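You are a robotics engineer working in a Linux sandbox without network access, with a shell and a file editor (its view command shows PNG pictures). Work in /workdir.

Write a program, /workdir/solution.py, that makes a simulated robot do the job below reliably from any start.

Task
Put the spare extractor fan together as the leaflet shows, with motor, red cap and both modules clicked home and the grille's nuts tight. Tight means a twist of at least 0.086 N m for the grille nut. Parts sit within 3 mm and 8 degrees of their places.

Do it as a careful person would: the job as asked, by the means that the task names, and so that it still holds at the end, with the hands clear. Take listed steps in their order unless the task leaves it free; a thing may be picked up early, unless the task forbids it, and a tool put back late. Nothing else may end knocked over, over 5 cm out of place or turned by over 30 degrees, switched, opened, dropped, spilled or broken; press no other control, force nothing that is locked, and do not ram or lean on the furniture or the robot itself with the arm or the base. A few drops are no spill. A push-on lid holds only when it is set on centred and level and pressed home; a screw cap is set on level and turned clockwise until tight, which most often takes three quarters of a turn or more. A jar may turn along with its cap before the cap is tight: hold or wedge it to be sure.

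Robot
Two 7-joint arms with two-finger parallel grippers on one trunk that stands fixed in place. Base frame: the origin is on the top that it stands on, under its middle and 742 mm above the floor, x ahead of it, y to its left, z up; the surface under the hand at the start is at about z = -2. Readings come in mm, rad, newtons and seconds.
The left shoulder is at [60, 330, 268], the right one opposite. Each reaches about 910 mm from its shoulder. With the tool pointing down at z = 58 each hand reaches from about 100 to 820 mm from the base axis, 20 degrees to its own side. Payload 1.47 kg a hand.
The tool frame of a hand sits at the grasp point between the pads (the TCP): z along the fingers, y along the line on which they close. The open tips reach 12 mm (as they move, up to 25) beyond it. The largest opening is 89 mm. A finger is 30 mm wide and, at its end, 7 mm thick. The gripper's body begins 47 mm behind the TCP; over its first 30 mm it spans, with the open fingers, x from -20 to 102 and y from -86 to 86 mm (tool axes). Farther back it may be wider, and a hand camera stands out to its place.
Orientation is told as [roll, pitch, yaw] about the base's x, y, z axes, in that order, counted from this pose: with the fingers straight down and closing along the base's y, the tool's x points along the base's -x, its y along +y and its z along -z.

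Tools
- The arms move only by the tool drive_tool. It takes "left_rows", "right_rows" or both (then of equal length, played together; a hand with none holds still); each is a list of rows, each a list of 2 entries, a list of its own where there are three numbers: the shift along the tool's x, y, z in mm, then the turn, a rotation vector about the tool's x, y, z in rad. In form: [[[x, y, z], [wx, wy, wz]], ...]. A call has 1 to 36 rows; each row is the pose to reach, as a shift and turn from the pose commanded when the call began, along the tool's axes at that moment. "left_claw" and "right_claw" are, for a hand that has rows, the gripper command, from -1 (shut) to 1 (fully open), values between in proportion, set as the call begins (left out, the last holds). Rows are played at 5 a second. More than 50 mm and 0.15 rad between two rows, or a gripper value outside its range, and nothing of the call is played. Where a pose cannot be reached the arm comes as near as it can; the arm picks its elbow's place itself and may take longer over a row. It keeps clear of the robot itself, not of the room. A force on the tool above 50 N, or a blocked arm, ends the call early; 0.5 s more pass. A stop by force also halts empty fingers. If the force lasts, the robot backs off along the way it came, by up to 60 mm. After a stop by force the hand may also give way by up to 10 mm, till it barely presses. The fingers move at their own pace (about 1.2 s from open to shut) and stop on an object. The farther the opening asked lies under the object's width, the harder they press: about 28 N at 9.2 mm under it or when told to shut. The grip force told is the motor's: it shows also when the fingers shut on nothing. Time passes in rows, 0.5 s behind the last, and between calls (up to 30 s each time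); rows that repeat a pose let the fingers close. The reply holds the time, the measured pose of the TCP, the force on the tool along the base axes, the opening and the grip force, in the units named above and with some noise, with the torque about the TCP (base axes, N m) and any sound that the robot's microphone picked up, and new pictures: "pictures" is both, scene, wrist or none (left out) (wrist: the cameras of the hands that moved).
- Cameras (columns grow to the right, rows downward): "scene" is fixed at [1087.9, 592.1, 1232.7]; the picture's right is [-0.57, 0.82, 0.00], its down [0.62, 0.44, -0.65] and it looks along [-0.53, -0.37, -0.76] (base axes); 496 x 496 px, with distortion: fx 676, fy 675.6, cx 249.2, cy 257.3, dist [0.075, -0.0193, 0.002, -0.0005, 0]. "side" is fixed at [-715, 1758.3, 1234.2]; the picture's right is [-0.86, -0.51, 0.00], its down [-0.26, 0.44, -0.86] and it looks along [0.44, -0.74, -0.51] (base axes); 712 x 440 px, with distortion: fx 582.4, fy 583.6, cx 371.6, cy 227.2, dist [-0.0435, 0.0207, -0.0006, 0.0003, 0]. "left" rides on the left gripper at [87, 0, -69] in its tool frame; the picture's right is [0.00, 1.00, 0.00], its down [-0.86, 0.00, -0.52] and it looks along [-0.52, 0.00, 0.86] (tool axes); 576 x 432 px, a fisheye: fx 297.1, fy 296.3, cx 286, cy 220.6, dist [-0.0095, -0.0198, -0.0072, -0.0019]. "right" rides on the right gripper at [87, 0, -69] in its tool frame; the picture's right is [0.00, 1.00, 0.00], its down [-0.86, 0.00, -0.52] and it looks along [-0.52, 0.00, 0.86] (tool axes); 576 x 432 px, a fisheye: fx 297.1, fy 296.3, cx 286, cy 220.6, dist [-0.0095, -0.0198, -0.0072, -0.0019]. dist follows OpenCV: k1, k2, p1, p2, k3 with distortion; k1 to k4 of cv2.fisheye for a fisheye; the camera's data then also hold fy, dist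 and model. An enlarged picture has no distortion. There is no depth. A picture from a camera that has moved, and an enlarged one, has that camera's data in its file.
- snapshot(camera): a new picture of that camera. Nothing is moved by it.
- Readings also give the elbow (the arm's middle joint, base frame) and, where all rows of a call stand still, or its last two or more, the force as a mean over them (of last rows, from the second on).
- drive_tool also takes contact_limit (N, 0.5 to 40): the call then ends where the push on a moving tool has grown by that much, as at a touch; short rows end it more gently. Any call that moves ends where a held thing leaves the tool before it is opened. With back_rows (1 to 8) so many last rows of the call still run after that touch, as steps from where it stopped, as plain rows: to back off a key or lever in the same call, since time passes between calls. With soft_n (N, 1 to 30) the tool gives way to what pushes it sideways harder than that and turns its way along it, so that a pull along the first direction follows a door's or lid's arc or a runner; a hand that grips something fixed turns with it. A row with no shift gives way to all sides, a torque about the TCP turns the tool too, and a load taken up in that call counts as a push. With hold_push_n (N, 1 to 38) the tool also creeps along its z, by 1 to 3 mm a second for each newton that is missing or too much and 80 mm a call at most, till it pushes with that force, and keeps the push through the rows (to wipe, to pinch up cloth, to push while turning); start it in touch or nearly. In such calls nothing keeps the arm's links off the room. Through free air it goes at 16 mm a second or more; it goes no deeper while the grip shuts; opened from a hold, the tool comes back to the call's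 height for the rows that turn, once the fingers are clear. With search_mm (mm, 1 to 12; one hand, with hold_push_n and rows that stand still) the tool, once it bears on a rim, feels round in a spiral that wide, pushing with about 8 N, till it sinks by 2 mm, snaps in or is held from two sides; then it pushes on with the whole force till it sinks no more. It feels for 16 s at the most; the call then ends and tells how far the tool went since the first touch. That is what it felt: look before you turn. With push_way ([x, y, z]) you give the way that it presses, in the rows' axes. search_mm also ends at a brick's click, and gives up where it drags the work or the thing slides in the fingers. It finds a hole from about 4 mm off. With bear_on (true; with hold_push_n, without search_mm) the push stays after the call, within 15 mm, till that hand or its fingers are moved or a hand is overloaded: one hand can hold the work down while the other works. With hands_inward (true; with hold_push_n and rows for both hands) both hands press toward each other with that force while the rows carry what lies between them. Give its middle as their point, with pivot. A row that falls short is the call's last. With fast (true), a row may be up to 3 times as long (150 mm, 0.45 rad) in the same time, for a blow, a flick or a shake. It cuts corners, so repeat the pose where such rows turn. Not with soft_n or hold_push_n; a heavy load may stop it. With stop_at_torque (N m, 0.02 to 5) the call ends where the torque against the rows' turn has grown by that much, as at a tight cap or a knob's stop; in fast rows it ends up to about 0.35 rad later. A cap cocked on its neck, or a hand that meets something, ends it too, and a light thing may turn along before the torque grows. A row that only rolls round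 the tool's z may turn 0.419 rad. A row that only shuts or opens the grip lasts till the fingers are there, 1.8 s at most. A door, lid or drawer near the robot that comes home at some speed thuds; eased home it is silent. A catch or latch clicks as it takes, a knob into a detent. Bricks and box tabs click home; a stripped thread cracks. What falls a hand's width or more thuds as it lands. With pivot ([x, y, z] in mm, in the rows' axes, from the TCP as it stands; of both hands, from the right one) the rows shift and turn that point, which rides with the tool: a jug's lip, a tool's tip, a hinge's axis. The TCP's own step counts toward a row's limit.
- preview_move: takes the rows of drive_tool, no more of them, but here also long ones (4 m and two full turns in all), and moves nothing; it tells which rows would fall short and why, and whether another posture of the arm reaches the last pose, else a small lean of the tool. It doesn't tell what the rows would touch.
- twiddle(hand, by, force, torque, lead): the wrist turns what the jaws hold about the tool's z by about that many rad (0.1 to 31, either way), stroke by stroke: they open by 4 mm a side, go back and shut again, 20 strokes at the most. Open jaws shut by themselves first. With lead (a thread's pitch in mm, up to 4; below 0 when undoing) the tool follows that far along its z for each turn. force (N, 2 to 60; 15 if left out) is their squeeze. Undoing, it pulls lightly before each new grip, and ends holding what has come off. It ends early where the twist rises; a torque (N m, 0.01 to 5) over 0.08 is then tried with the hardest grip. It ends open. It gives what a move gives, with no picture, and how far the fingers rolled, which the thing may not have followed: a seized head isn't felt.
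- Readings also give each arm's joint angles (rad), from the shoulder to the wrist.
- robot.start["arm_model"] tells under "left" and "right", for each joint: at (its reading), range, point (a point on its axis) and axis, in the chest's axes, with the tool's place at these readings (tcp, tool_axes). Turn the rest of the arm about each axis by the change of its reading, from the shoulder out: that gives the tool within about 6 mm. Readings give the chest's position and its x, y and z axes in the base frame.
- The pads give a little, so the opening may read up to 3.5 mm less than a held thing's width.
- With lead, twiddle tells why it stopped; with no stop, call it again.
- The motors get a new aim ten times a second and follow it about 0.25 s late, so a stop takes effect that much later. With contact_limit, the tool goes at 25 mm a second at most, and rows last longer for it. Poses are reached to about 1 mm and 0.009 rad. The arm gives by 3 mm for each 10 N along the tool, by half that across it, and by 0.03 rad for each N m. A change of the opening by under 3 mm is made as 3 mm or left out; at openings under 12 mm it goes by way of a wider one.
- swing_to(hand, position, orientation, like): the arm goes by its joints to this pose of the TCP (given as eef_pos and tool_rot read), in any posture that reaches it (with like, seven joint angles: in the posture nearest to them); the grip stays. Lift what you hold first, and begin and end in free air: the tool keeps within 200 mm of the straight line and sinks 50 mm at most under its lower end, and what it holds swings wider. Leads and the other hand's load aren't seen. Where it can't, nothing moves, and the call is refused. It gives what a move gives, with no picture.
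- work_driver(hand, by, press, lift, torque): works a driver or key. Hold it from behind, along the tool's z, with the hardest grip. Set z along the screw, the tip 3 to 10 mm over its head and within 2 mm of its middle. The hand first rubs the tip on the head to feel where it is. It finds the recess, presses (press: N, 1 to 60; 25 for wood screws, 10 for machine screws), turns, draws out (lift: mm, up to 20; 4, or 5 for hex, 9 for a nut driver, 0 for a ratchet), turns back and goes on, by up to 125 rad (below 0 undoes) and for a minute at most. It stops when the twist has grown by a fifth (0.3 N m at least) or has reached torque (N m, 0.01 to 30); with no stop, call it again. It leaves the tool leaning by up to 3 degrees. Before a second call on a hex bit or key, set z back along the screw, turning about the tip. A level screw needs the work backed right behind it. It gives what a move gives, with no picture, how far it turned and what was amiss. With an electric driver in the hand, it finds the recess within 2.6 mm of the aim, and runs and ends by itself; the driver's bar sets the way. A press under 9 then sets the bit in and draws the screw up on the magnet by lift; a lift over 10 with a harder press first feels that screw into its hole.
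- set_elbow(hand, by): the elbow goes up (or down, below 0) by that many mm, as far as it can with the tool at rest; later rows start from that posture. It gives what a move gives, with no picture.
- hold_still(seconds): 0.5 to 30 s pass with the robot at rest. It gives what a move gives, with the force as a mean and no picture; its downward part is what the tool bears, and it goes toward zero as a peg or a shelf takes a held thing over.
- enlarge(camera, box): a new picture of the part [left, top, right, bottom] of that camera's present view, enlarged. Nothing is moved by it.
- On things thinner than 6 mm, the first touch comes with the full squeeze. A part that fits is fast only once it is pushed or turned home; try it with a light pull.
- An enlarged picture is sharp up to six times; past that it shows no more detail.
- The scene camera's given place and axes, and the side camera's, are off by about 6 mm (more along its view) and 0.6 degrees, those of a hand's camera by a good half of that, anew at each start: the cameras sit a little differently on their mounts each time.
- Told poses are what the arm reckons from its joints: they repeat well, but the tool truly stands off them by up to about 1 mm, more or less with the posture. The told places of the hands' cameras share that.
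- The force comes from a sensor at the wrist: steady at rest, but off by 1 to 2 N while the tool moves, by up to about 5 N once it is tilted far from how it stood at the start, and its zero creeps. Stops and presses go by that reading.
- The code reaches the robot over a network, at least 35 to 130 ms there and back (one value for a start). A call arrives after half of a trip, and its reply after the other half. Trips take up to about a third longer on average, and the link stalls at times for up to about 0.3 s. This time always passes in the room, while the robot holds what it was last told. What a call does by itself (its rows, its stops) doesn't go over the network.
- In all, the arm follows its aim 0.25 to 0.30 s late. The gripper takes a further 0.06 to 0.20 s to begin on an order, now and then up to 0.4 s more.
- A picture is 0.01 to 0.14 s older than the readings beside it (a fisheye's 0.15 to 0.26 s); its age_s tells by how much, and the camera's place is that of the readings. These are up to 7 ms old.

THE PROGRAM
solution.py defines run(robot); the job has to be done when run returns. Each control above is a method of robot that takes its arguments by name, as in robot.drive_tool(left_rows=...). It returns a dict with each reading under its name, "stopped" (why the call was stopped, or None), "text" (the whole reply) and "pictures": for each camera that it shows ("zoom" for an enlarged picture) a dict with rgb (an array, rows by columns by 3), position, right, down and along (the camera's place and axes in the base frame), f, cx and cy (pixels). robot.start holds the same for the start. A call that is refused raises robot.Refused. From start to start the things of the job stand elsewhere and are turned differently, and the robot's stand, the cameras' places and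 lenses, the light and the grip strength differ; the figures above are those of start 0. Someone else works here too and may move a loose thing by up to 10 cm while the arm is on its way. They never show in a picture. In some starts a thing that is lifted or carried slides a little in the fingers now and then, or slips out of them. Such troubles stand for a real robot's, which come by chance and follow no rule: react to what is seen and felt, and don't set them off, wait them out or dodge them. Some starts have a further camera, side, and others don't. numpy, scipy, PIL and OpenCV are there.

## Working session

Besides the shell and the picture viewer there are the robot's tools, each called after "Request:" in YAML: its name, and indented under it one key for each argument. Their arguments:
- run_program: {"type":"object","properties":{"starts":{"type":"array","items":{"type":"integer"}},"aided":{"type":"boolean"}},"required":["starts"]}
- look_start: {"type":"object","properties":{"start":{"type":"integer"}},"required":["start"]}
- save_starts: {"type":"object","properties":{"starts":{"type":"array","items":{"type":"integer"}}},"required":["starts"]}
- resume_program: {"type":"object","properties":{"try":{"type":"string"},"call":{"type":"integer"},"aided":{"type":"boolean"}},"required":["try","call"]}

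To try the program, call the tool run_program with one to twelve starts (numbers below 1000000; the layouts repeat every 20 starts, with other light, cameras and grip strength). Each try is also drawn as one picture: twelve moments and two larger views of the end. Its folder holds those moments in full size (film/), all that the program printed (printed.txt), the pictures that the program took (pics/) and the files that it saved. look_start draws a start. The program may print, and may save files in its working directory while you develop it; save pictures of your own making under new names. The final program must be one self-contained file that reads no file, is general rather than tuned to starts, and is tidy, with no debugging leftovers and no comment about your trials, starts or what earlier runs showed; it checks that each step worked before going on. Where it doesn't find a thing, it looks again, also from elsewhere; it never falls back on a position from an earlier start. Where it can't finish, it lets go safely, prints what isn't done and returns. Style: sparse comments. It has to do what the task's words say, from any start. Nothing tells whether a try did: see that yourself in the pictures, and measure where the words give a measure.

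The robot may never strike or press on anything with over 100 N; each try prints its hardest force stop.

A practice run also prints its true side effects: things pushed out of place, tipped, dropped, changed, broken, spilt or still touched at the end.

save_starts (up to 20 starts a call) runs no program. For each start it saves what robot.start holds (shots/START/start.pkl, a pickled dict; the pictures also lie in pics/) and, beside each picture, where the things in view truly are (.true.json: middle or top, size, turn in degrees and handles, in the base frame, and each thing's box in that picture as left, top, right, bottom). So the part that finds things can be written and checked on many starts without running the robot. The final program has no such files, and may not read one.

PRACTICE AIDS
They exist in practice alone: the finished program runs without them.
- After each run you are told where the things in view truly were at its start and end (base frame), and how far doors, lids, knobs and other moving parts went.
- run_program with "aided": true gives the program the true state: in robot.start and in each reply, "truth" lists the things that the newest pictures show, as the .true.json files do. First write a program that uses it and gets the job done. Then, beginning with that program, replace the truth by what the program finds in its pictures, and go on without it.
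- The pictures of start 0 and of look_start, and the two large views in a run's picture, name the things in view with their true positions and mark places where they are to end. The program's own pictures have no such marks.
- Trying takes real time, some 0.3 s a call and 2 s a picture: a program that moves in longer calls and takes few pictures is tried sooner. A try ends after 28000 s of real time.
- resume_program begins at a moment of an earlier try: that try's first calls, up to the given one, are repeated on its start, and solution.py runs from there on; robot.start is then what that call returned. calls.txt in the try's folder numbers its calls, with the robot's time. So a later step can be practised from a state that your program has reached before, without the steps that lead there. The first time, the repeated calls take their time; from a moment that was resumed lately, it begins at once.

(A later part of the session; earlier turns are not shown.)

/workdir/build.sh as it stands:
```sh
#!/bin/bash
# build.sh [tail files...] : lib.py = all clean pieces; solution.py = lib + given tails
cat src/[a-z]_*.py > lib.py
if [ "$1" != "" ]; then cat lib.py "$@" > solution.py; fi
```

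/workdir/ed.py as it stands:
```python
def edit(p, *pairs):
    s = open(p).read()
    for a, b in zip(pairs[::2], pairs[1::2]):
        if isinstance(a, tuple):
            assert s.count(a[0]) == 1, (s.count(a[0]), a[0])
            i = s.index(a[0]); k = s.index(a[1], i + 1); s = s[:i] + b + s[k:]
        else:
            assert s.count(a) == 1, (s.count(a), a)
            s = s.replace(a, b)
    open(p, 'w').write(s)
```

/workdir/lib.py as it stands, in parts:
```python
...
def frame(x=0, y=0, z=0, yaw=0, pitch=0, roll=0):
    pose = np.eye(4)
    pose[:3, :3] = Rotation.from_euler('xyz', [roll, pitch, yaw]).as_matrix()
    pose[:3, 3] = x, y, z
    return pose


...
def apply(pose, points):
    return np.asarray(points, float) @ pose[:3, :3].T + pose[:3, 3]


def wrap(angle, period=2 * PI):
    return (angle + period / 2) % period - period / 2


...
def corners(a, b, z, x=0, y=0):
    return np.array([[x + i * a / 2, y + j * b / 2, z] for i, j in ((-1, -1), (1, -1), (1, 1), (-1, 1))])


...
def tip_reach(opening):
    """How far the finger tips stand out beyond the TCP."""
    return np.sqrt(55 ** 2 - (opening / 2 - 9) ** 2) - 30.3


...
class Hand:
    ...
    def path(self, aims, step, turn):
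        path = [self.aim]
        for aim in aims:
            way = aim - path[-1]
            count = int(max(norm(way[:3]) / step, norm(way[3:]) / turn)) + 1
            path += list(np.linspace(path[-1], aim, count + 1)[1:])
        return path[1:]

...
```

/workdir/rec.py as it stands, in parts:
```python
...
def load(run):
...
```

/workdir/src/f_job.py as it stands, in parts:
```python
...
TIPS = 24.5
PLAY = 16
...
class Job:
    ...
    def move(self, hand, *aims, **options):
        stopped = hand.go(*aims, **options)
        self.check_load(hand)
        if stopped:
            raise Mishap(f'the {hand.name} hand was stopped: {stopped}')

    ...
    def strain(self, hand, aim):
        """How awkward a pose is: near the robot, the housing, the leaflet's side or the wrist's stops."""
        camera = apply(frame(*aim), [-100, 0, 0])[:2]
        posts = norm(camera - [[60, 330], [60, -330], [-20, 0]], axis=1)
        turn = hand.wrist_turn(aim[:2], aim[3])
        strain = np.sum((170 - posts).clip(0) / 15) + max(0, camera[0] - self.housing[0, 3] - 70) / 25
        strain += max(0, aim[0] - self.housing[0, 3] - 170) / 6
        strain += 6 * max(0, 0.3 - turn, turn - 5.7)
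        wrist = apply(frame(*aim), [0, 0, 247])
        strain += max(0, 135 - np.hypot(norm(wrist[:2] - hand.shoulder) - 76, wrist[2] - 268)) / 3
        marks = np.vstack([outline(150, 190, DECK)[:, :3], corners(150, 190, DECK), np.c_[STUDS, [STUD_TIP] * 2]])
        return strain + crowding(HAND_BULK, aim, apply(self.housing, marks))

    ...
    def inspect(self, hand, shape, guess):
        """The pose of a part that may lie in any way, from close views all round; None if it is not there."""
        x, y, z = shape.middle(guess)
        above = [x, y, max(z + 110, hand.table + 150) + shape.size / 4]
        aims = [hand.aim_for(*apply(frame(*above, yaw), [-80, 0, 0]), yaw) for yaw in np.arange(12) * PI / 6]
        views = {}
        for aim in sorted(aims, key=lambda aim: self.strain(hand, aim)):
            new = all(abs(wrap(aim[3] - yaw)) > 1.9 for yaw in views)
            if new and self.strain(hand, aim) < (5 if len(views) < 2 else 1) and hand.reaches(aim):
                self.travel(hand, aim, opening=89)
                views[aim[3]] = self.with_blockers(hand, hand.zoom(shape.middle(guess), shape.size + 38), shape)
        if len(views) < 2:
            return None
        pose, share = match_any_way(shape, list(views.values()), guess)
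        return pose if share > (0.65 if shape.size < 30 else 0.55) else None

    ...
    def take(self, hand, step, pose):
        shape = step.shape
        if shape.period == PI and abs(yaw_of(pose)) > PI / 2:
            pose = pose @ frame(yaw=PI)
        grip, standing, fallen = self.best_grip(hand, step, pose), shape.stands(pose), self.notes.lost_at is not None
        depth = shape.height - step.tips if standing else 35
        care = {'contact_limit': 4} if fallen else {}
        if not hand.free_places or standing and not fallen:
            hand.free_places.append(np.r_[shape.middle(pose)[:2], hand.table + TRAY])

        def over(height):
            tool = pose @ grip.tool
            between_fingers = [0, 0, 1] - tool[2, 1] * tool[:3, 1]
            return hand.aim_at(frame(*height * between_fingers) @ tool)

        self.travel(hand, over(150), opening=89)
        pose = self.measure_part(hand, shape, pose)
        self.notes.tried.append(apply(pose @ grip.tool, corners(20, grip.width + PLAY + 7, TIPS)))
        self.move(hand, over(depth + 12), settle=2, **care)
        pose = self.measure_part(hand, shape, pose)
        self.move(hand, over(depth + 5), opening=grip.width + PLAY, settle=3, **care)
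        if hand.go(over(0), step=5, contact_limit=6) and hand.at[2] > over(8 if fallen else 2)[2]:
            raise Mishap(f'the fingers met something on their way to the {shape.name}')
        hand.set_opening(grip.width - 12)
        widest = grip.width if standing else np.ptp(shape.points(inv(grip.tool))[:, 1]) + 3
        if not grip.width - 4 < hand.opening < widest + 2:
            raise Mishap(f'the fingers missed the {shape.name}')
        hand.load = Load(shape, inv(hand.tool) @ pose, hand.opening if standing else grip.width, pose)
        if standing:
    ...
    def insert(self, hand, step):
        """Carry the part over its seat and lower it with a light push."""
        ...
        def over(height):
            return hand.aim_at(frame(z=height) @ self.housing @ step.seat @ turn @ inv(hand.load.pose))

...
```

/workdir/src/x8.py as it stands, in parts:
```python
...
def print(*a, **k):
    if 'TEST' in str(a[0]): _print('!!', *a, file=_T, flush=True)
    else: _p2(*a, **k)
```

View /workdir/v/m.png

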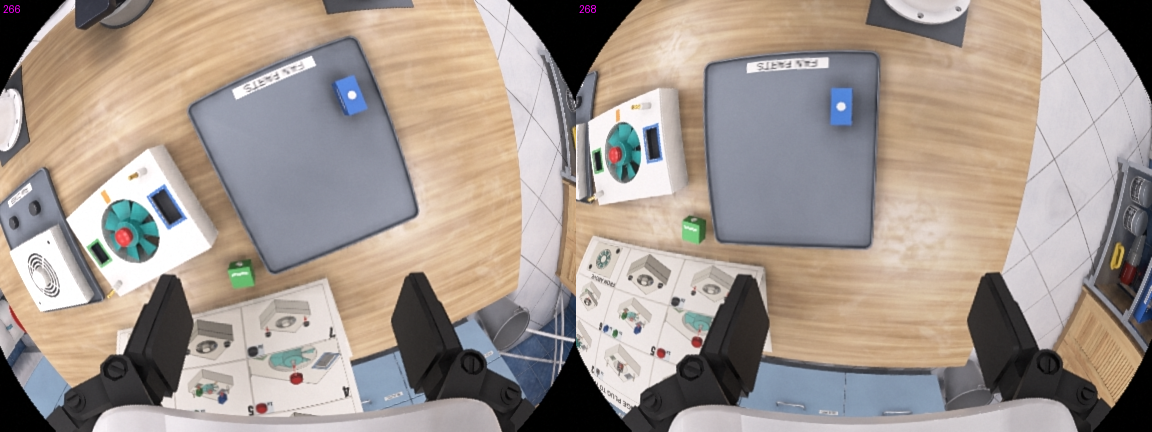

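```bash
cd /workdir && sed -n 294,416p runs/028_start7/trace.txt | grep -v "preview\|claw=1.0\|locate_h" | cut -c1-175
```

```text
    fit 69 inspect damp sensor module 428.2 25.8 6.6 -36.0 -89.4 -132.6 tilt 90 cpu 14 0.89
  # sits damp sensor module False rel 82.1 163.7 -19.7 -36.0 -89.4 -127.7
== take left damp sensor module
  # best_grip 24 447.7 29.7 21.2 0.0 -18.9 -168.7
    fit 70 measure_part damp sensor module 428.3 26.2 6.2 36.7 89.5 48.2 0.85
    fit 71 measure_part damp sensor module 427.9 26.2 5.4 34.8 89.5 46.3 0.97
229 L  rows=5 contact_limit=4 > 447.7 30.0 66.7 | 0.0 -0.328 -2.941 F 0.45 -0.18 -0.25 Tz -0.01 w 88.9 g 0.1 t 412.1
    fit 72 measure_part damp sensor module 427.5 25.7 6.0 26.9 89.5 38.5 1.00
    fit 73 measure_part damp sensor module 427.7 25.7 6.1 22.2 89.4 33.8 1.00
231 L  rows=4 contact_limit=4 claw=-0.1 > 447.6 29.6 61.0 | 0.0 -0.328 -2.941 F 0.34 -0.15 -0.3 Tz -0.01 w 40.6 g 0.0 t 413.8
232 L  rows=8 contact_limit=6 > 447.2 28.5 39.6 | 0.0 -0.321 -2.939 F -0.2 -0.2 0.3 Tz -0.02 w 40.6 g 0.0 t 415.7 stopped in row 7 (left hand): the force on the tool changed b
!! Trying the damp sensor module again: the fingers met something on their way to the damp sensor module.
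== recover left
233 L  rows=1 claw=0.18 > 447.9 29.6 39.7 | 0.007 -0.328 -2.941 F -0.15 -0.17 0.54 Tz 0.01 w 52.3 g 0.1 t 416.9
234 L  rows=6 > 448.6 30.1 189.9 | 0.005 -0.332 -2.941 F 0.16 -0.09 0.1 Tz -0.03 w 52.3 g 0.1 t 418.8
== fit left damp sensor module
    fit 76 inspect damp sensor module 428.0 25.9 6.9 77.3 89.5 88.9 tilt 90 cpu 14 0.87
  # sits damp sensor module False rel 81.9 163.8 -19.5 77.3 89.5 93.8
== take left damp sensor module
  # best_grip 24 449.2 30.3 26.3 -0.0 -18.9 -168.4
    fit 77 measure_part damp sensor module 428.3 26.7 6.5 86.7 89.6 98.4 0.83
    fit 78 measure_part damp sensor module 428.0 26.6 5.9 86.6 89.6 98.2 0.85
249 L  rows=5 contact_limit=4 > 449.2 31.1 71.9 | 0.0 -0.333 -2.939 F 0.52 -0.08 -0.4 Tz -0.01 w 88.9 g 0.1 t 463.2
    fit 79 measure_part damp sensor module 427.8 26.5 5.8 82.0 89.7 93.6 0.88
    fit 80 measure_part damp sensor module 427.7 26.5 5.7 73.3 89.7 84.9 0.95
251 L  rows=4 contact_limit=4 claw=-0.1 > 449.1 30.9 65.2 | 0.0 -0.333 -2.939 F 0.4 -0.13 -0.34 Tz -0.01 w 40.6 g 0.0 t 464.9
252 L  rows=8 contact_limit=6 > 449.4 30.7 40.3 | 0.002 -0.323 -2.938 F 0.3 -0.3 -0.3 Tz -0.01 w 40.6 g 0.2 t 467.0 stopped in row 7 (left hand): the force on the tool changed
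!! Trying the damp sensor module again: the fingers met something on their way to the damp sensor module.
== recover left
253 L  rows=1 claw=0.18 > 448.9 31.0 40.2 | -0.002 -0.332 -2.936 F 0.26 -0.28 -0.3 Tz -0.02 w 52.3 g 0.0 t 468.2
254 L  rows=6 > 449.8 31.5 190.5 | -0.002 -0.33 -2.936 F 0.09 -0.09 0.18 Tz -0.02 w 52.3 g 0.0 t 470.1
== fit left damp sensor module
    fit 83 inspect damp sensor module 429.0 25.1 7.4 146.3 89.8 158.1 tilt 90 cpu 14 0.87
  # sits damp sensor module False rel 83.0 163.1 -19.0 146.3 89.8 163.0
== take left damp sensor module
  # best_grip 24 450.2 29.6 26.7 0.0 -18.9 -168.2
    fit 84 measure_part damp sensor module 429.4 25.6 7.4 -120.3 -89.9 -48.1 0.84
    fit 85 measure_part damp sensor module 429.3 25.5 7.1 -72.5 -89.9 -95.9 0.84
269 L  rows=5 contact_limit=4 > 450.3 29.5 73.6 | 0.002 -0.328 -2.939 F 0.55 -0.32 -0.5 Tz -0.03 w 88.9 g 0.0 t 514.9
    fit 86 measure_part damp sensor module 428.7 25.3 7.5 -17.1 -89.9 -151.3 0.88
    fit 87 measure_part damp sensor module 428.8 25.3 7.5 -5.3 -89.8 -163.1 0.88
271 L  rows=4 contact_limit=4 claw=-0.1 > 450.0 29.0 67.2 | 0.002 -0.328 -2.939 F 0.45 -0.19 -0.44 Tz -0.03 w 40.2 g 0.1 t 516.5
272 L  rows=8 contact_limit=6 > 449.4 29.2 38.8 | 0.002 -0.323 -2.938 F 0.4 -0.3 -0.4 Tz -0.02 w 40.2 g 0.1 t 518.7 stopped in row 8 (left hand): the force on the tool changed
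!! Trying the damp sensor module again: the fingers met something on their way to the damp sensor module.
== recover left
273 L  rows=1 claw=0.17 > 449.4 28.9 39.0 | 0.002 -0.325 -2.938 F 0.4 -0.32 -0.43 Tz -0.02 w 51.9 g 0.2 t 519.9
274 L  rows=6 > 449.4 29.5 190.4 | 0.001 -0.325 -2.936 F 0.29 -0.22 0.05 Tz -0.02 w 51.9 g 0.1 t 521.8
275 L  rows=22 > 320.8 440.5 299.4 | -0.002 0.002 0.796 F 0.3 0.3 0.0 Tz -0.01 w 51.9 g 0.0 t 526.9
276 L swing_to position=[320.0, 440.0, 300.0] orientation=[0.0, 0.0, 0.8] like=[0.6, -0.8, -0.4, 2.4, -0.3, 1.5, -2.2] > 320.0 439.7 300.3 | 0.001 0.003 0.799 F 0.3 0.2 -0.3 T
== fit left damp sensor module
    fit 90 inspect damp sensor module 444.5 29.3 22.5 178.2 -0.7 -168.2 tilt 178 cpu 14 0.86
  # sits damp sensor module False rel 98.1 168.6 -3.9 178.2 -0.7 -163.2
== take left damp sensor module
  # best_grip 32 442.8 36.8 20.7 -0.0 -28.6 -78.2
    fit 91 measure_part damp sensor module 444.5 29.3 22.9 -178.3 0.7 11.4 0.81
    fit 92 measure_part damp sensor module 444.5 29.5 23.3 -178.4 0.7 11.5 0.80
290 L  rows=5 contact_limit=4 > 443.2 37.7 68.6 | -0.003 -0.503 -1.365 F 0.14 0.54 -0.48 Tz -0.01 w 88.9 g 0.1 t 571.6
    fit 93 measure_part damp sensor module 443.2 31.1 23.7 -178.6 0.5 11.4 0.86
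    fit 94 measure_part damp sensor module 443.1 31.1 23.8 -178.8 0.4 11.4 0.86
292 L  rows=4 contact_limit=4 claw=0.08 > 441.6 39.8 63.5 | 0.0 -0.508 -1.37 F -0.48 0.97 1.76 Tz -0.05 w 48.0 g 0.9 t 573.0 stopped in row 3 (left hand): the force on the too
!! Trying the damp sensor module again: the left hand was stopped: stopped in row 3 (left hand): the force on the tool changed by as much as was asked; the commanded pose now 
== recover left
293 L  rows=1 claw=0.35 > 441.5 39.3 63.1 | -0.004 -0.506 -1.368 F 0.44 0.75 -0.44 Tz -0.03 w 60.1 g 0.1 t 574.5
294 L  rows=6 > 441.6 39.9 188.8 | 0.0 -0.506 -1.368 F -0.13 0.63 -0.26 Tz -0.04 w 60.1 g 0.0 t 576.4
== fit left damp sensor module
    fit 97 inspect damp sensor module 428.9 25.3 7.2 121.6 89.9 133.4 tilt 90 cpu 14 0.87
  # sits damp sensor module False rel 82.9 163.2 -19.1 121.6 89.9 138.3
== take left damp sensor module
  # best_grip 24 450.1 29.7 26.6 0.0 -18.9 -168.3
    fit 98 measure_part damp sensor module 429.2 25.5 7.3 -51.1 -89.9 -117.3 0.83
    fit 99 measure_part damp sensor module 429.2 25.4 7.3 -20.7 -89.9 -147.7 0.83
309 L  rows=5 contact_limit=4 > 450.1 30.3 73.8 | 0.003 -0.33 -2.936 F 0.68 -0.26 -0.4 Tz -0.03 w 88.9 g 0.1 t 623.7
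    fit 100 measure_part damp sensor module 428.8 25.3 7.5 -8.3 -89.8 -160.1 0.88
    fit 101 measure_part damp sensor module 428.9 25.3 7.5 -4.6 -89.8 -163.8 0.88
311 L  rows=4 contact_limit=4 claw=-0.1 > 450.1 30.1 67.3 | -0.004 -0.319 -2.939 F 0.51 -0.35 -0.5 Tz -0.03 w 39.8 g 0.1 t 625.3
312 L  rows=8 contact_limit=6 > 450.3 29.5 34.1 | 0.0 -0.309 -2.937 F 0.7 -0.2 -0.2 Tz -0.02 w 39.8 g 0.0 t 627.8 stopped in row 8 (left hand): the force on the tool changed b
313 L  rows=1 claw=-0.73 > 450.1 29.4 34.1 | -0.003 -0.319 -2.937 F 0.37 -0.42 -0.15 Tz -0.02 w 24.2 g 28.1 t 629.2
== set_upright left damp sensor module
```

```bash
cd /workdir && sed -n 655,682p runs/028_start7/trace.txt | grep -v "locate_h" | cut -c1-260
```

```text
489 R  rows=6 hold_push_n=4 > 339.3 -57.4 96.5 | 0.003 0.0 -2.632 F -0.91 -0.41 3.0 Tz 0.0 w 39.8 g 28.1 t 1026.2
  # sits grille True rel 0.5 0.2 -0.0 0.0 -0.1 -0.1
  # sits grille True rel 0.5 0.2 -0.0 0.0 -0.1 -0.1
  # sits grille True rel 0.5 0.2 -0.0 0.0 -0.1 -0.1
490 R  rows=6 hold_push_n=1 > 339.0 -57.8 96.5 | 0.003 0.0 -2.632 F -0.3 0.14 -0.42 Tz 0.02 w 39.8 g 28.1 t 1028.0
491 R  rows=1 claw=0.16 > 339.0 -57.6 95.8 | 0.003 0.0 -2.632 F -0.34 0.15 0.22 Tz 0.03 w 51.5 g 0.0 t 1029.3
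492 R  rows=5 > 339.3 -57.6 189.5 | 0.003 0.0 -2.632 F -0.58 -0.12 0.31 Tz 0.02 w 51.5 g 0.0 t 1030.9
493 L  rows=15 > 320.3 440.3 299.8 | 0.004 0.0 0.796 F 0.4 0.94 0.07 Tz -0.02 w 88.9 g 0.1 t 1034.6
== fit right first nut
494 R  rows=31 claw=1.0 > 334.8 -159.5 300.1 | 0.003 0.18 0.256 F -0.39 0.27 0.02 Tz 0.02 w 88.9 g 0.0 t 1041.5
496 R  rows=8 claw=1.0 > 334.5 -299.9 300.1 | 0.002 0.18 -0.188 F -0.32 -0.21 0.19 Tz 0.01 w 88.9 g 0.1 t 1043.8
    fit 167 pick_out nut 254.9 -271.9 -4.9 -0.0 -0.0 0.0 0.99
  # sits first nut False rel -3.4 -299.0 -72.4 -0.0 -0.0 7.2
== take right first nut
499 preview_move every row is in reach
  # best_grip 26 254.9 -271.8 22.6 0.0 -0.0 -60.0
500 R  rows=15 claw=1.0 > 255.3 -272.4 172.6 | -0.002 -0.002 -1.051 F 0.06 -0.03 -0.26 Tz 0.03 w 88.9 g 0.1 t 1048.7
    fit 168 measure_part nut 254.6 -272.2 -4.8 0.0 0.0 -0.0 0.95
    fit 169 measure_part nut 254.6 -272.2 -4.8 0.1 0.0 0.0 0.95
502 R  rows=6 > 254.7 -272.7 47.5 | -0.002 -0.002 -1.051 F 0.07 0.12 -0.45 Tz 0.02 w 88.9 g 0.0 t 1050.8
    fit 170 measure_part nut 254.5 -272.2 -5.0 -0.1 -0.0 0.0 0.97
    fit 171 measure_part nut 254.5 -272.2 -5.0 -0.1 -0.1 0.0 0.97
504 R  rows=4 claw=-0.06 > 254.7 -272.7 47.4 | -0.002 -0.002 -1.051 F -0.2 0.0 -0.1 Tz 0.02 w 41.7 g 0.1 t 1052.3 right hand out of reach, approached as far as the arm can: row 1 (row 1: the arm would meet the robot's body; short by 7.0 mm and 0.0 rad)
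!! Trying the first nut again: the right hand was stopped: out of reach.
== recover right
505 R  rows=1 claw=0.21 > 254.7 -272.7 47.4 | -0.002 -0.002 -1.051 F -0.3 -0.17 -0.02 Tz 0.02 w 53.4 g 0.0 t 1053.5
506 R  rows=6 > 254.6 -273.1 190.1 | -0.002 -0.002 -1.051 F -0.6 0.04 0.37 Tz 0.01 w 53.4 g 0.0 t 1055.4
== fit right first nut
```

```bash
cd /workdir && cat > /tmp/e.py <<'E'
import sys; sys.path.insert(0,'/workdir')
from ed import edit
edit('src/f_job.py',
'''        strain += max(0, aim[0] - self.housing[0, 3] - 170) / 6
''',
'''        ends = apply(frame(*aim), [[0, 0, -TIPS], [-110, 0, 47], [-110, 0, 110]])
        strain += max(0, max(ends[:, 0] - 0.7 * ends[:, 2]) - self.housing[0, 3] - 150) / 3
''',
'''        for aim in sorted(aims, key=lambda aim: self.strain(hand, aim)):
            new = all(abs(wrap(aim[3] - yaw)) > 1.9 for yaw in views)
''',
'''        for apart, aim in product((1.9, 1.0), sorted(aims, key=lambda aim: self.strain(hand, aim))):
            new = len(views) < 3 and all(abs(wrap(aim[3] - yaw)) > apart for yaw in views)
''')
E
python3 /tmp/e.py && ./build.sh src/devtail.py src/x8.py && python3 - <<'E'
import json,glob
import numpy as np
for s in range(20):
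    fs=glob.glob(f'/workdir/shots/{s}/pics/*scene.true.json')
    if not fs: continue
    T=json.load(open(fs[0]))
    T=T if isinstance(T,list) else T.get('things',T)
    d={t['name']:t for t in T}
    h=d['spare fan housing'];l=d['fan leaflet']
    print(s,np.subtract(l['centre'],h['centre']),l['size'],l['yaw'])
E
```

```text
0 [271.   6.  87.] [420.0, 193.0, 265.0] -95.0
1 [278.   5.  88.] [420.0, 193.0, 265.0] -92.0
2 [270.  22.  88.] [420.0, 193.0, 265.0] -85.0
3 [258.  32.  87.] [420.0, 193.0, 265.0] -87.0
4 [237.  -9.  87.] [420.0, 193.0, 265.0] -91.0
5 [254.  61.  88.] [420.0, 193.0, 265.0] -84.0
6 [281. -32.  87.] [420.0, 193.0, 265.0] -96.0
7 [277.  -1.  88.] [420.0, 193.0, 265.0] -93.0
8 [267.  21.  88.] [420.0, 193.0, 265.0] -89.0
9 [277. -20.  87.] [420.0, 193.0, 265.0] -92.0
10 [269.  -1.  88.] [420.0, 193.0, 265.0] -93.0
11 [265.  27.  87.] [420.0, 193.0, 265.0] -88.0
12 [274.  44.  87.] [420.0, 193.0, 265.0] -85.0
13 [280.  13.  88.] [420.0, 193.0, 265.0] -82.0
14 [264. -36.  87.] [420.0, 193.0, 265.0] -95.0
15 [274.  40.  87.] [420.0, 193.0, 265.0] -84.0
16 [240. -67.  87.] [420.0, 193.0, 265.0] -86.0
17 [271. -18.  88.] [420.0, 193.0, 265.0] -94.0
18 [271. -50.  88.] [420.0, 193.0, 265.0] -95.0
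19 [273. -80.  87.] [420.0, 193.0, 265.0] -97.0
```

Request:
run_program:
  starts: [1,4,12,16]
  aided: true

```text
start 1: the program ran to its end; ended at 1572 s after 749 calls; force stops 0; side effects: none; picture: runs/029_start1/film.png
truly, at the start (base frame, mm): spare fan housing middle [336.0, -15.0, 43.0], turned -96.0 degrees; fan impeller middle [440.0, 342.0, 13.0], turned -93.0 degrees; fan grille middle [344.0, -273.0, 24.0], turned -92.0 degrees; fan motor middle [311.0, 233.0, 33.0], turned -93.0 degrees; impeller cap middle [317.0, 303.0, 10.0], turned -93.0 degrees; timer module middle [321.0, 373.0, 20.0], turned -93.0 degrees; damp sensor module middle [433.0, 226.0, 20.0], turned -93.0 degrees; grille nut middle [223.0, -219.0, 10.0], turned -92.0 degrees; grille nut middle [219.0, -319.0, 10.0], turned -92.0 degrees; fan parts tray middle [377.0, 294.0, 4.0], turned -93.0 degrees; fan leaflet middle [614.0, -10.0, 131.0], turned -92.0 degrees; fan cover tray middle [299.0, -272.0, 4.0], turned -92.0 degrees
truly, at the end (base frame, mm): spare fan housing middle [330.0, -21.0, 43.0], turned -95.0 degrees; fan impeller middle [330.0, -21.0, 46.0], turned 3.0 degrees; fan grille middle [330.0, -21.0, 70.0], turned -95.0 degrees; fan motor middle [328.0, -21.0, 34.0], turned -95.0 degrees; impeller cap middle [330.0, -21.0, 65.0], turned -132.0 degrees; timer module middle [337.0, 52.0, 52.0], turned -95.0 degrees; damp sensor module middle [324.0, -94.0, 52.0], turned 86.0 degrees; grille nut middle [282.0, 57.0, 90.0], turned -59.0 degrees; grille nut middle [379.0, -100.0, 90.0], turned -20.0 degrees; fan cover tray middle [299.0, -272.0, 4.0], turned -92.0 degrees; fan leaflet middle [614.0, -10.0, 131.0], turned -92.0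 degrees; fan parts tray middle [373.0, 292.0, 4.0], turned -92.0 degrees; guest washing tub middle [514.0, -72.0, -157.0], turned -124.0 degrees
truly, parts that move: teal welcome box left outer wall turns from 90 (shut) to 0 (open) degrees: -0 at the start, -0 to -0 on the way, -0 at the end; teal welcome box left wall top turns from 90 (shut) to 0 (open) degrees: -0 at the start, -0 to -0 on the way, -0 at the end; teal welcome box left inner wall turns from 90 (shut) to 0 (open) degrees: -0 at the start, -0 to -0 on the way, -0 at the end
Trying the red cap again: the fingers missed the red cap.
Trying the red cap again: the fingers missed the red cap.
Trying the red cap again: the fingers met something on their way to the red cap.
wall 2022 cpu 306

start 4: the program ran to its end; ended at 1291 s after 538 calls; force stops 0; side effects: none; picture: runs/029_start4/film.png
truly, at the start (base frame, mm): spare fan housing middle [374.0, -77.0, 38.0], turned 83.0 degrees; fan impeller middle [420.0, 232.0, 8.0], turned -95.0 degrees; fan grille middle [357.0, -370.0, 19.0], turned -100.0 degrees; fan motor middle [288.0, 127.0, 28.0], turned -95.0 degrees; impeller cap middle [296.0, 197.0, 4.0], turned -95.0 degrees; timer module middle [303.0, 267.0, 14.0], turned -95.0 degrees; damp sensor module middle [410.0, 116.0, 14.0], turned -95.0 degrees; grille nut middle [245.0, -298.0, 5.0], turned -100.0 degrees; grille nut middle [227.0, -397.0, 5.0], turned -100.0 degrees; fan parts tray middle [356.0, 187.0, -1.0], turned -95.0 degrees; fan cover tray middle [312.0, -362.0, -1.0], turned -100.0 degrees; fan leaflet middle [611.0, -86.0, 125.0], turned -91.0 degrees
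truly, at the end (base frame, mm): spare fan housing middle [375.0, -77.0, 38.0], turned 82.0 degrees; fan impeller middle [375.0, -78.0, 40.0], turned 31.0 degrees; fan grille middle [357.0, -370.0, 19.0], turned -100.0 degrees; fan motor middle [377.0, -78.0, 28.0], turned 80.0 degrees; impeller cap middle [375.0, -77.0, 59.0], turned -96.0 degrees; timer module middle [337.0, 51.0, 12.0], turned -95.0 degrees; damp sensor module middle [385.0, -5.0, 46.0], turned 82.0 degrees; grille nut middle [245.0, -298.0, 5.0], turned -100.0 degrees; grille nut middle [227.0, -397.0, 5.0], turned -100.0 degrees; fan parts tray middle [356.0, 187.0, -1.0], turned -95.0 degrees; fan cover tray middle [312.0, -362.0, -1.0], turned -100.0 degrees; fan leaflet middle [611.0, -86.0, 125.0], turned -91.0 degrees
Trying the motor again: the motor slipped out of the fingers.
Trying the impeller again: the impeller is not where it was.
Trying the timer module again: the left hand was stopped: stopped in row 3 (left hand): the force on the tool changed by as much as was asked; the commanded pose now lies on the row's line, as far along as the tool got.
Trying the timer module again: the left hand was stopped: stopped in row 3 (left hand): the force on the tool changed by as much as was asked; the commanded pose now lies on the row's line, as far along as the tool got.
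Trying the timer module again: the left hand was stopped: stopped in row 3 (left hand): the force on the tool changed by as much as was asked; the commanded pose now lies on the row's line, as far along as the tool got.
Trying the timer module again: the left hand was stopped: stopped in row 3 (left hand): the force on the tool changed by as much as was asked; the commanded pose now lies on the row's line, as far along as the tool got.
Trying the timer module again: the left hand was stopped: stopped in row 3 (left hand): the force on the tool changed by as much as was asked; the commanded pose now lies on the row's line, as far along as the tool got.
Trying the timer module again: the left hand was stopped: stopped in row 3 (left hand): the force on the tool changed by as much as was asked; the commanded pose now lies on the row's line, as far along as the tool got.
GIVEUP the timer module went wrong too often
wall 1693 cpu 417

start 12: the program ran to its end; ended at 1323 s after 645 calls; force stops 0; side effects: none; picture: runs/029_start12/film.png
truly, at the start (base frame, mm): spare fan housing middle [348.0, -69.0, 43.0], turned -76.0 degrees; fan impeller middle [375.0, 254.0, 13.0], turned -82.0 degrees; fan grille middle [383.0, -344.0, 24.0], turned -88.0 degrees; fan motor middle [271.0, 122.0, 33.0], turned -82.0 degrees; impeller cap middle [263.0, 192.0, 10.0], turned -82.0 degrees; timer module middle [253.0, 261.0, 19.0], turned -82.0 degrees; damp sensor module middle [392.0, 140.0, 19.0], turned -82.0 degrees; grille nut middle [259.0, -298.0, 10.0], turned -88.0 degrees; grille nut middle [262.0, -398.0, 10.0], turned -88.0 degrees; fan leaflet middle [622.0, -25.0, 130.0], turned -85.0 degrees; fan cover tray middle [338.0, -345.0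, 4.0], turned -88.0 degrees; fan parts tray middle [323.0, 196.0, 4.0], turned -82.0 degrees
truly, at the end (base frame, mm): spare fan housing middle [347.0, -69.0, 43.0], turned -76.0 degrees; fan impeller middle [348.0, -69.0, 45.0], turned 130.0 degrees; fan grille middle [347.0, -69.0, 70.0], turned -76.0 degrees; fan motor middle [345.0, -69.0, 33.0], turned -76.0 degrees; impeller cap middle [347.0, -69.0, 64.0], turned -105.0 degrees; timer module middle [330.0, 2.0, 51.0], turned -76.0 degrees; damp sensor module middle [365.0, -139.0, 51.0], turned -75.0 degrees; grille nut middle [276.0, -10.0, 90.0], turned -117.0 degrees; grille nut middle [418.0, -127.0, 90.0], turned -173.0 degrees; fan leaflet middle [622.0, -25.0, 130.0], turned -85.0 degrees; fan cover tray middle [338.0, -346.0, 4.0], turned -88.0 degrees; fan parts tray middle [323.0, 195.0, 4.0], turned -82.0 degrees
Trying the impeller again: the impeller is not where it was.
wall 1708 cpu 232

start 16: the program ran to its end; ended at 1453 s after 707 calls; force stops 0; side effects: none; picture: runs/029_start16/film.png
truly, at the start (base frame, mm): spare fan housing middle [361.0, 138.0, 43.0], turned -75.0 degrees; fan impeller middle [381.0, 436.0, 13.0], turned -86.0 degrees; fan grille middle [382.0, -170.0, 24.0], turned -99.0 degrees; fan motor middle [266.0, 313.0, 33.0], turned -86.0 degrees; impeller cap middle [264.0, 383.0, 9.0], turned -86.0 degrees; timer module middle [260.0, 453.0, 19.0], turned -86.0 degrees; damp sensor module middle [388.0, 321.0, 19.0], turned -86.0 degrees; grille nut middle [268.0, -101.0, 10.0], turned -99.0 degrees; grille nut middle [252.0, -200.0, 10.0], turned -99.0 degrees; fan leaflet middle [601.0, 71.0, 130.0], turned -86.0 degrees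; fan cover tray middle [337.0, -163.0, 4.0], turned -99.0 degrees; fan parts tray middle [324.0, 382.0, 4.0], turned -86.0 degrees
truly, at the end (base frame, mm): spare fan housing middle [359.0, 139.0, 43.0], turned -75.0 degrees; fan impeller middle [360.0, 138.0, 45.0], turned -178.0 degrees; fan grille middle [359.0, 138.0, 70.0], turned -75.0 degrees; fan motor middle [357.0, 138.0, 33.0], turned -76.0 degrees; impeller cap middle [359.0, 139.0, 64.0], turned -78.0 degrees; timer module middle [340.0, 209.0, 51.0], turned -75.0 degrees; damp sensor module middle [378.0, 68.0, 51.0], turned -75.0 degrees; grille nut middle [431.0, 81.0, 89.0], turned 176.0 degrees; grille nut middle [287.0, 196.0, 89.0], turned -13.0 degrees; fan leaflet middle [601.0, 71.0, 130.0], turned -86.0 degrees; fan parts tray middle [324.0, 382.0, 4.0], turned -86.0 degrees; fan cover tray middle [337.0, -163.0, 4.0], turned -99.0 degrees
truly, parts that move: teal welcome box left inner wall turns from 90 (shut) to 0 (open) degrees: -0 at the start, -0 to -0 on the way, -0 at the end
wall 1806 cpu 208
```

```bash
cd /workdir && n=$(grep -n "timer module again: TEST" runs/029_start4/trace.txt | cut -d: -f1); sed -n "$n,\$p" runs/029_start4/trace.txt | grep "inspect.* 0\.[7-9]\|best_grip\|contact_limit\|set_upright" | cut -c1-165 | head -24; grep -n "motor slipped" -B22 runs/029_start4/trace.txt | grep -v "preview\|measure_part" | cut -c1-200
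```

```text
    fit 171 inspect timer module 354.3 51.4 12.2 91.1 18.2 -87.7 tilt 91 cpu 21 0.86
  # best_grip 44 329.5 50.5 30.0 0.0 -28.6 2.3
389 L  rows=5 contact_limit=4 > 329.9 49.8 98.6 | -0.002 -0.502 0.038 F -0.2 0.7 0.8 Tz -0.02 w 88.8 g 0.1 t 801.6 stopped in row 3 (left hand): the force on the too
    fit 176 inspect timer module 354.5 51.7 12.7 91.5 18.4 -87.8 tilt 91 cpu 21 0.85
  # best_grip 44 329.7 50.8 30.3 -0.0 -28.6 2.2
418 L  rows=5 contact_limit=4 > 329.7 51.0 98.5 | -0.003 -0.496 0.042 F -0.4 0.7 0.5 Tz -0.02 w 88.8 g 0.1 t 890.2 stopped in row 3 (left hand): the force on the too
    fit 181 inspect timer module 354.5 51.6 12.7 91.4 18.3 -87.8 tilt 91 cpu 27 0.86
  # best_grip 44 329.7 50.8 30.3 0.0 -28.6 2.2
447 L  rows=5 contact_limit=4 > 329.2 50.1 98.0 | -0.005 -0.501 0.04 F -0.7 1.0 0.6 Tz -0.04 w 88.8 g 0.0 t 990.1 stopped in row 3 (left hand): the force on the tool
    fit 186 inspect timer module 354.5 51.3 12.3 91.4 18.7 -87.8 tilt 91 cpu 26 0.85
  # best_grip 44 329.7 50.5 29.9 0.0 -28.6 2.2
478 L  rows=5 contact_limit=4 > 330.2 50.0 98.6 | -0.003 -0.499 0.038 F -0.1 -0.4 -0.5 Tz 0.01 w 88.8 g 0.1 t 1092.2 stopped in row 3 (left hand): the force on the t
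    fit 191 inspect timer module 354.4 51.2 12.4 91.0 18.4 -88.2 tilt 91 cpu 26 0.85
  # best_grip 44 329.6 50.5 30.2 0.0 -28.6 1.8
507 L  rows=5 contact_limit=4 > 329.9 50.4 97.8 | -0.005 -0.504 0.039 F 0.7 1.0 1.5 Tz -0.01 w 88.8 g 0.6 t 1190.6 stopped in row 3 (left hand): the force on the too
    fit 196 inspect timer module 354.5 51.4 12.5 90.7 18.4 -88.2 tilt 91 cpu 26 0.85
  # best_grip 44 329.7 50.7 30.3 -0.0 -28.6 1.8
536 L  rows=5 contact_limit=4 > 330.1 50.9 98.3 | 0.002 -0.501 0.03 F 0.5 0.2 0.0 Tz -0.02 w 88.8 g 0.0 t 1288.8 stopped in row 3 (left hand): the force on the tool 
34-== fit left motor
35-33 L  rows=22 claw=1.0 > 334.5 159.9 300.0 | 0.002 0.18 -0.252 F -0.08 0.02 0.07 Tz -0.01 w 88.8 g 0.1 t 74.2
36-35 L  rows=8 claw=1.0 > 334.0 299.9 299.6 | -0.003 0.178 0.188 F -0.01 -0.01 0.23 Tz 0.0 w 88.8 g 0.0 t 76.4
37-    fit 9 pick_out motor 369.1 -63.3 -2.5 0.1 -0.0 165.0 0.19
38-    fit 10 pick_out motor 290.1 127.8 -3.0 0.0 0.1 -5.0 0.90
39-  # sits motor False rel 111.0 -191.1 -0.4 0.0 0.1 -177.5
40-== take left motor
42-  # best_grip 40 290.1 127.8 39.5 0.0 -0.1 152.1
43-40 L  rows=27 claw=1.0 > 289.7 127.9 189.5 | 0.002 -0.002 2.66 F 0.35 -0.37 -0.21 Tz 0.0 w 88.8 g 0.1 t 84.4
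46-42 L  rows=5 > 289.8 127.2 95.8 | 0.002 0.003 2.651 F 0.24 -0.59 -0.25 Tz 0.0 w 88.8 g 0.1 t 86.1
49-44 L  rows=4 claw=0.26 > 289.7 128.1 88.9 | 0.002 0.003 2.651 F -0.01 -0.26 0.15 Tz 0.0 w 55.9 g 0.1 t 87.5
50-45 L  rows=10 contact_limit=6 > 289.3 127.9 39.5 | 0.002 0.002 2.651 F -0.1 -0.2 0.3 Tz 0.01 w 55.9 g 0.1 t 90.1
51-46 L  rows=1 claw=-0.37 > 289.3 127.9 39.6 | 0.002 0.002 2.655 F 0.02 -0.22 0.45 Tz 0.0 w 40.1 g 27.9 t 91.5
52-    fit 15 look_in_hand motor 290.1 127.8 -2.8 -0.3 -0.4 -5.0 0.95
53-  # look_in_hand motor -0.7 -0.4 -42.4 -0.1 -0.3 -157.1
54-== insert left motor
55-48 L  rows=20 > 300.4 117.2 85.8 | 0.0 -0.002 2.494 F -0.2 -0.2 0.0 Tz 0.0 w 28.1 g 0.0 t 93.1 stopped in row 5 (left hand): the held thing left the tool; the commanded pose is now the measured one
56:!! Trying the motor again: the motor slipped out of the fingers.
```

```bash
cd /workdir && cat > /tmp/e.py <<'E'
import sys; sys.path.insert(0,'/workdir')
from ed import edit
edit('src/f_job.py',
'''        depth = shape.height - step.tips if standing else 35
''',
'''        depth, opening = shape.height - step.tips if standing else 35, grip.width + PLAY
''',
'''corners(20, grip.width + PLAY + 7, TIPS)))
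        self.move(hand, over(depth + 12), settle=2, **care)
''',
'''corners(20, opening + 7, tip_reach(opening))))
        self.move(hand, over(depth + 12), opening=opening, settle=2, **care)
''',
'''over(depth + 5), opening=grip.width + PLAY, settle=3, **care)''',
'''over(depth + 5), settle=2, **care)''')
E
python3 /tmp/e.py && ./build.sh src/devtail.py; n=$(grep -n "red cap again: TEST" runs/029_start1/trace.txt | cut -d: -f1); sed -n "$n,+190p" runs/029_start1/trace.txt | grep "inspect.* 0\.[6-9]\|best_grip\|!!\|set_upright" | cut -c1-125; for s in 1 4 12 16; do echo $s; grep "inspect.* \(0\.[7-9].\|1.00\)$" runs/029_start$s/trace.txt | awk '{printf "%s:%s ", $4, $(NF-3)}'; echo; done
```

```text
!! Trying the red cap again: TEST drop at 1.0 h 82.
    fit 144 inspect red cap 332.2 21.1 57.2 -177.8 -29.1 42.5 tilt 151 cpu 9 0.90
  # best_grip 24 343.5 32.2 72.5 -0.0 -28.6 -136.4
!! Trying the red cap again: the fingers missed the red cap.
    fit 150 inspect red cap 330.9 17.1 57.0 171.4 10.1 -179.6 tilt 167 cpu 8 0.95
  # best_grip 24 325.3 29.8 74.1 0.0 -28.6 -59.1
!! Trying the red cap again: the fingers missed the red cap.
    fit 156 inspect red cap 326.4 13.3 56.9 176.3 26.1 150.1 tilt 154 cpu 7 0.93
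  # best_grip 24 342.0 11.7 72.4 0.0 -28.6 178.9
!! Trying the red cap again: the fingers met something on their way to the red cap.
    fit 162 inspect red cap 326.4 14.6 56.5 163.6 27.1 118.8 tilt 149 cpu 8 0.92
  # best_grip 24 331.4 0.8 71.7 0.0 -28.6 96.9
== set_upright left red cap
    fit 168 inspect red cap 439.5 341.7 15.4 3.4 88.9 -78.4 tilt 89 cpu 9 0.91
  # best_grip 24 440.9 331.6 32.0 -0.0 -8.6 98.2
== set_upright left red cap
  # best_grip 24 441.8 344.1 30.8 0.7 0.5 -60.0
1
motor:0 impeller:0 red:151 red:167 red:154 red:149 red:89 red:1 damp:89 damp:0 timer:91 timer:0 grille:20 nut:0 nut:0 
4
motor:0 impeller:0 red:0 damp:180 damp:90 damp:0 timer:91 timer:91 timer:91 timer:91 timer:91 timer:91 
12
motor:44 motor:1 impeller:8 red:83 red:1 damp:180 damp:90 damp:0 timer:1 grille:18 nut:1 nut:1 
16
motor:90 motor:1 impeller:0 red:180 red:179 red:82 red:2 damp:0 timer:0 grille:14 nut:179 nut:84 nut:2 nut:0 
```

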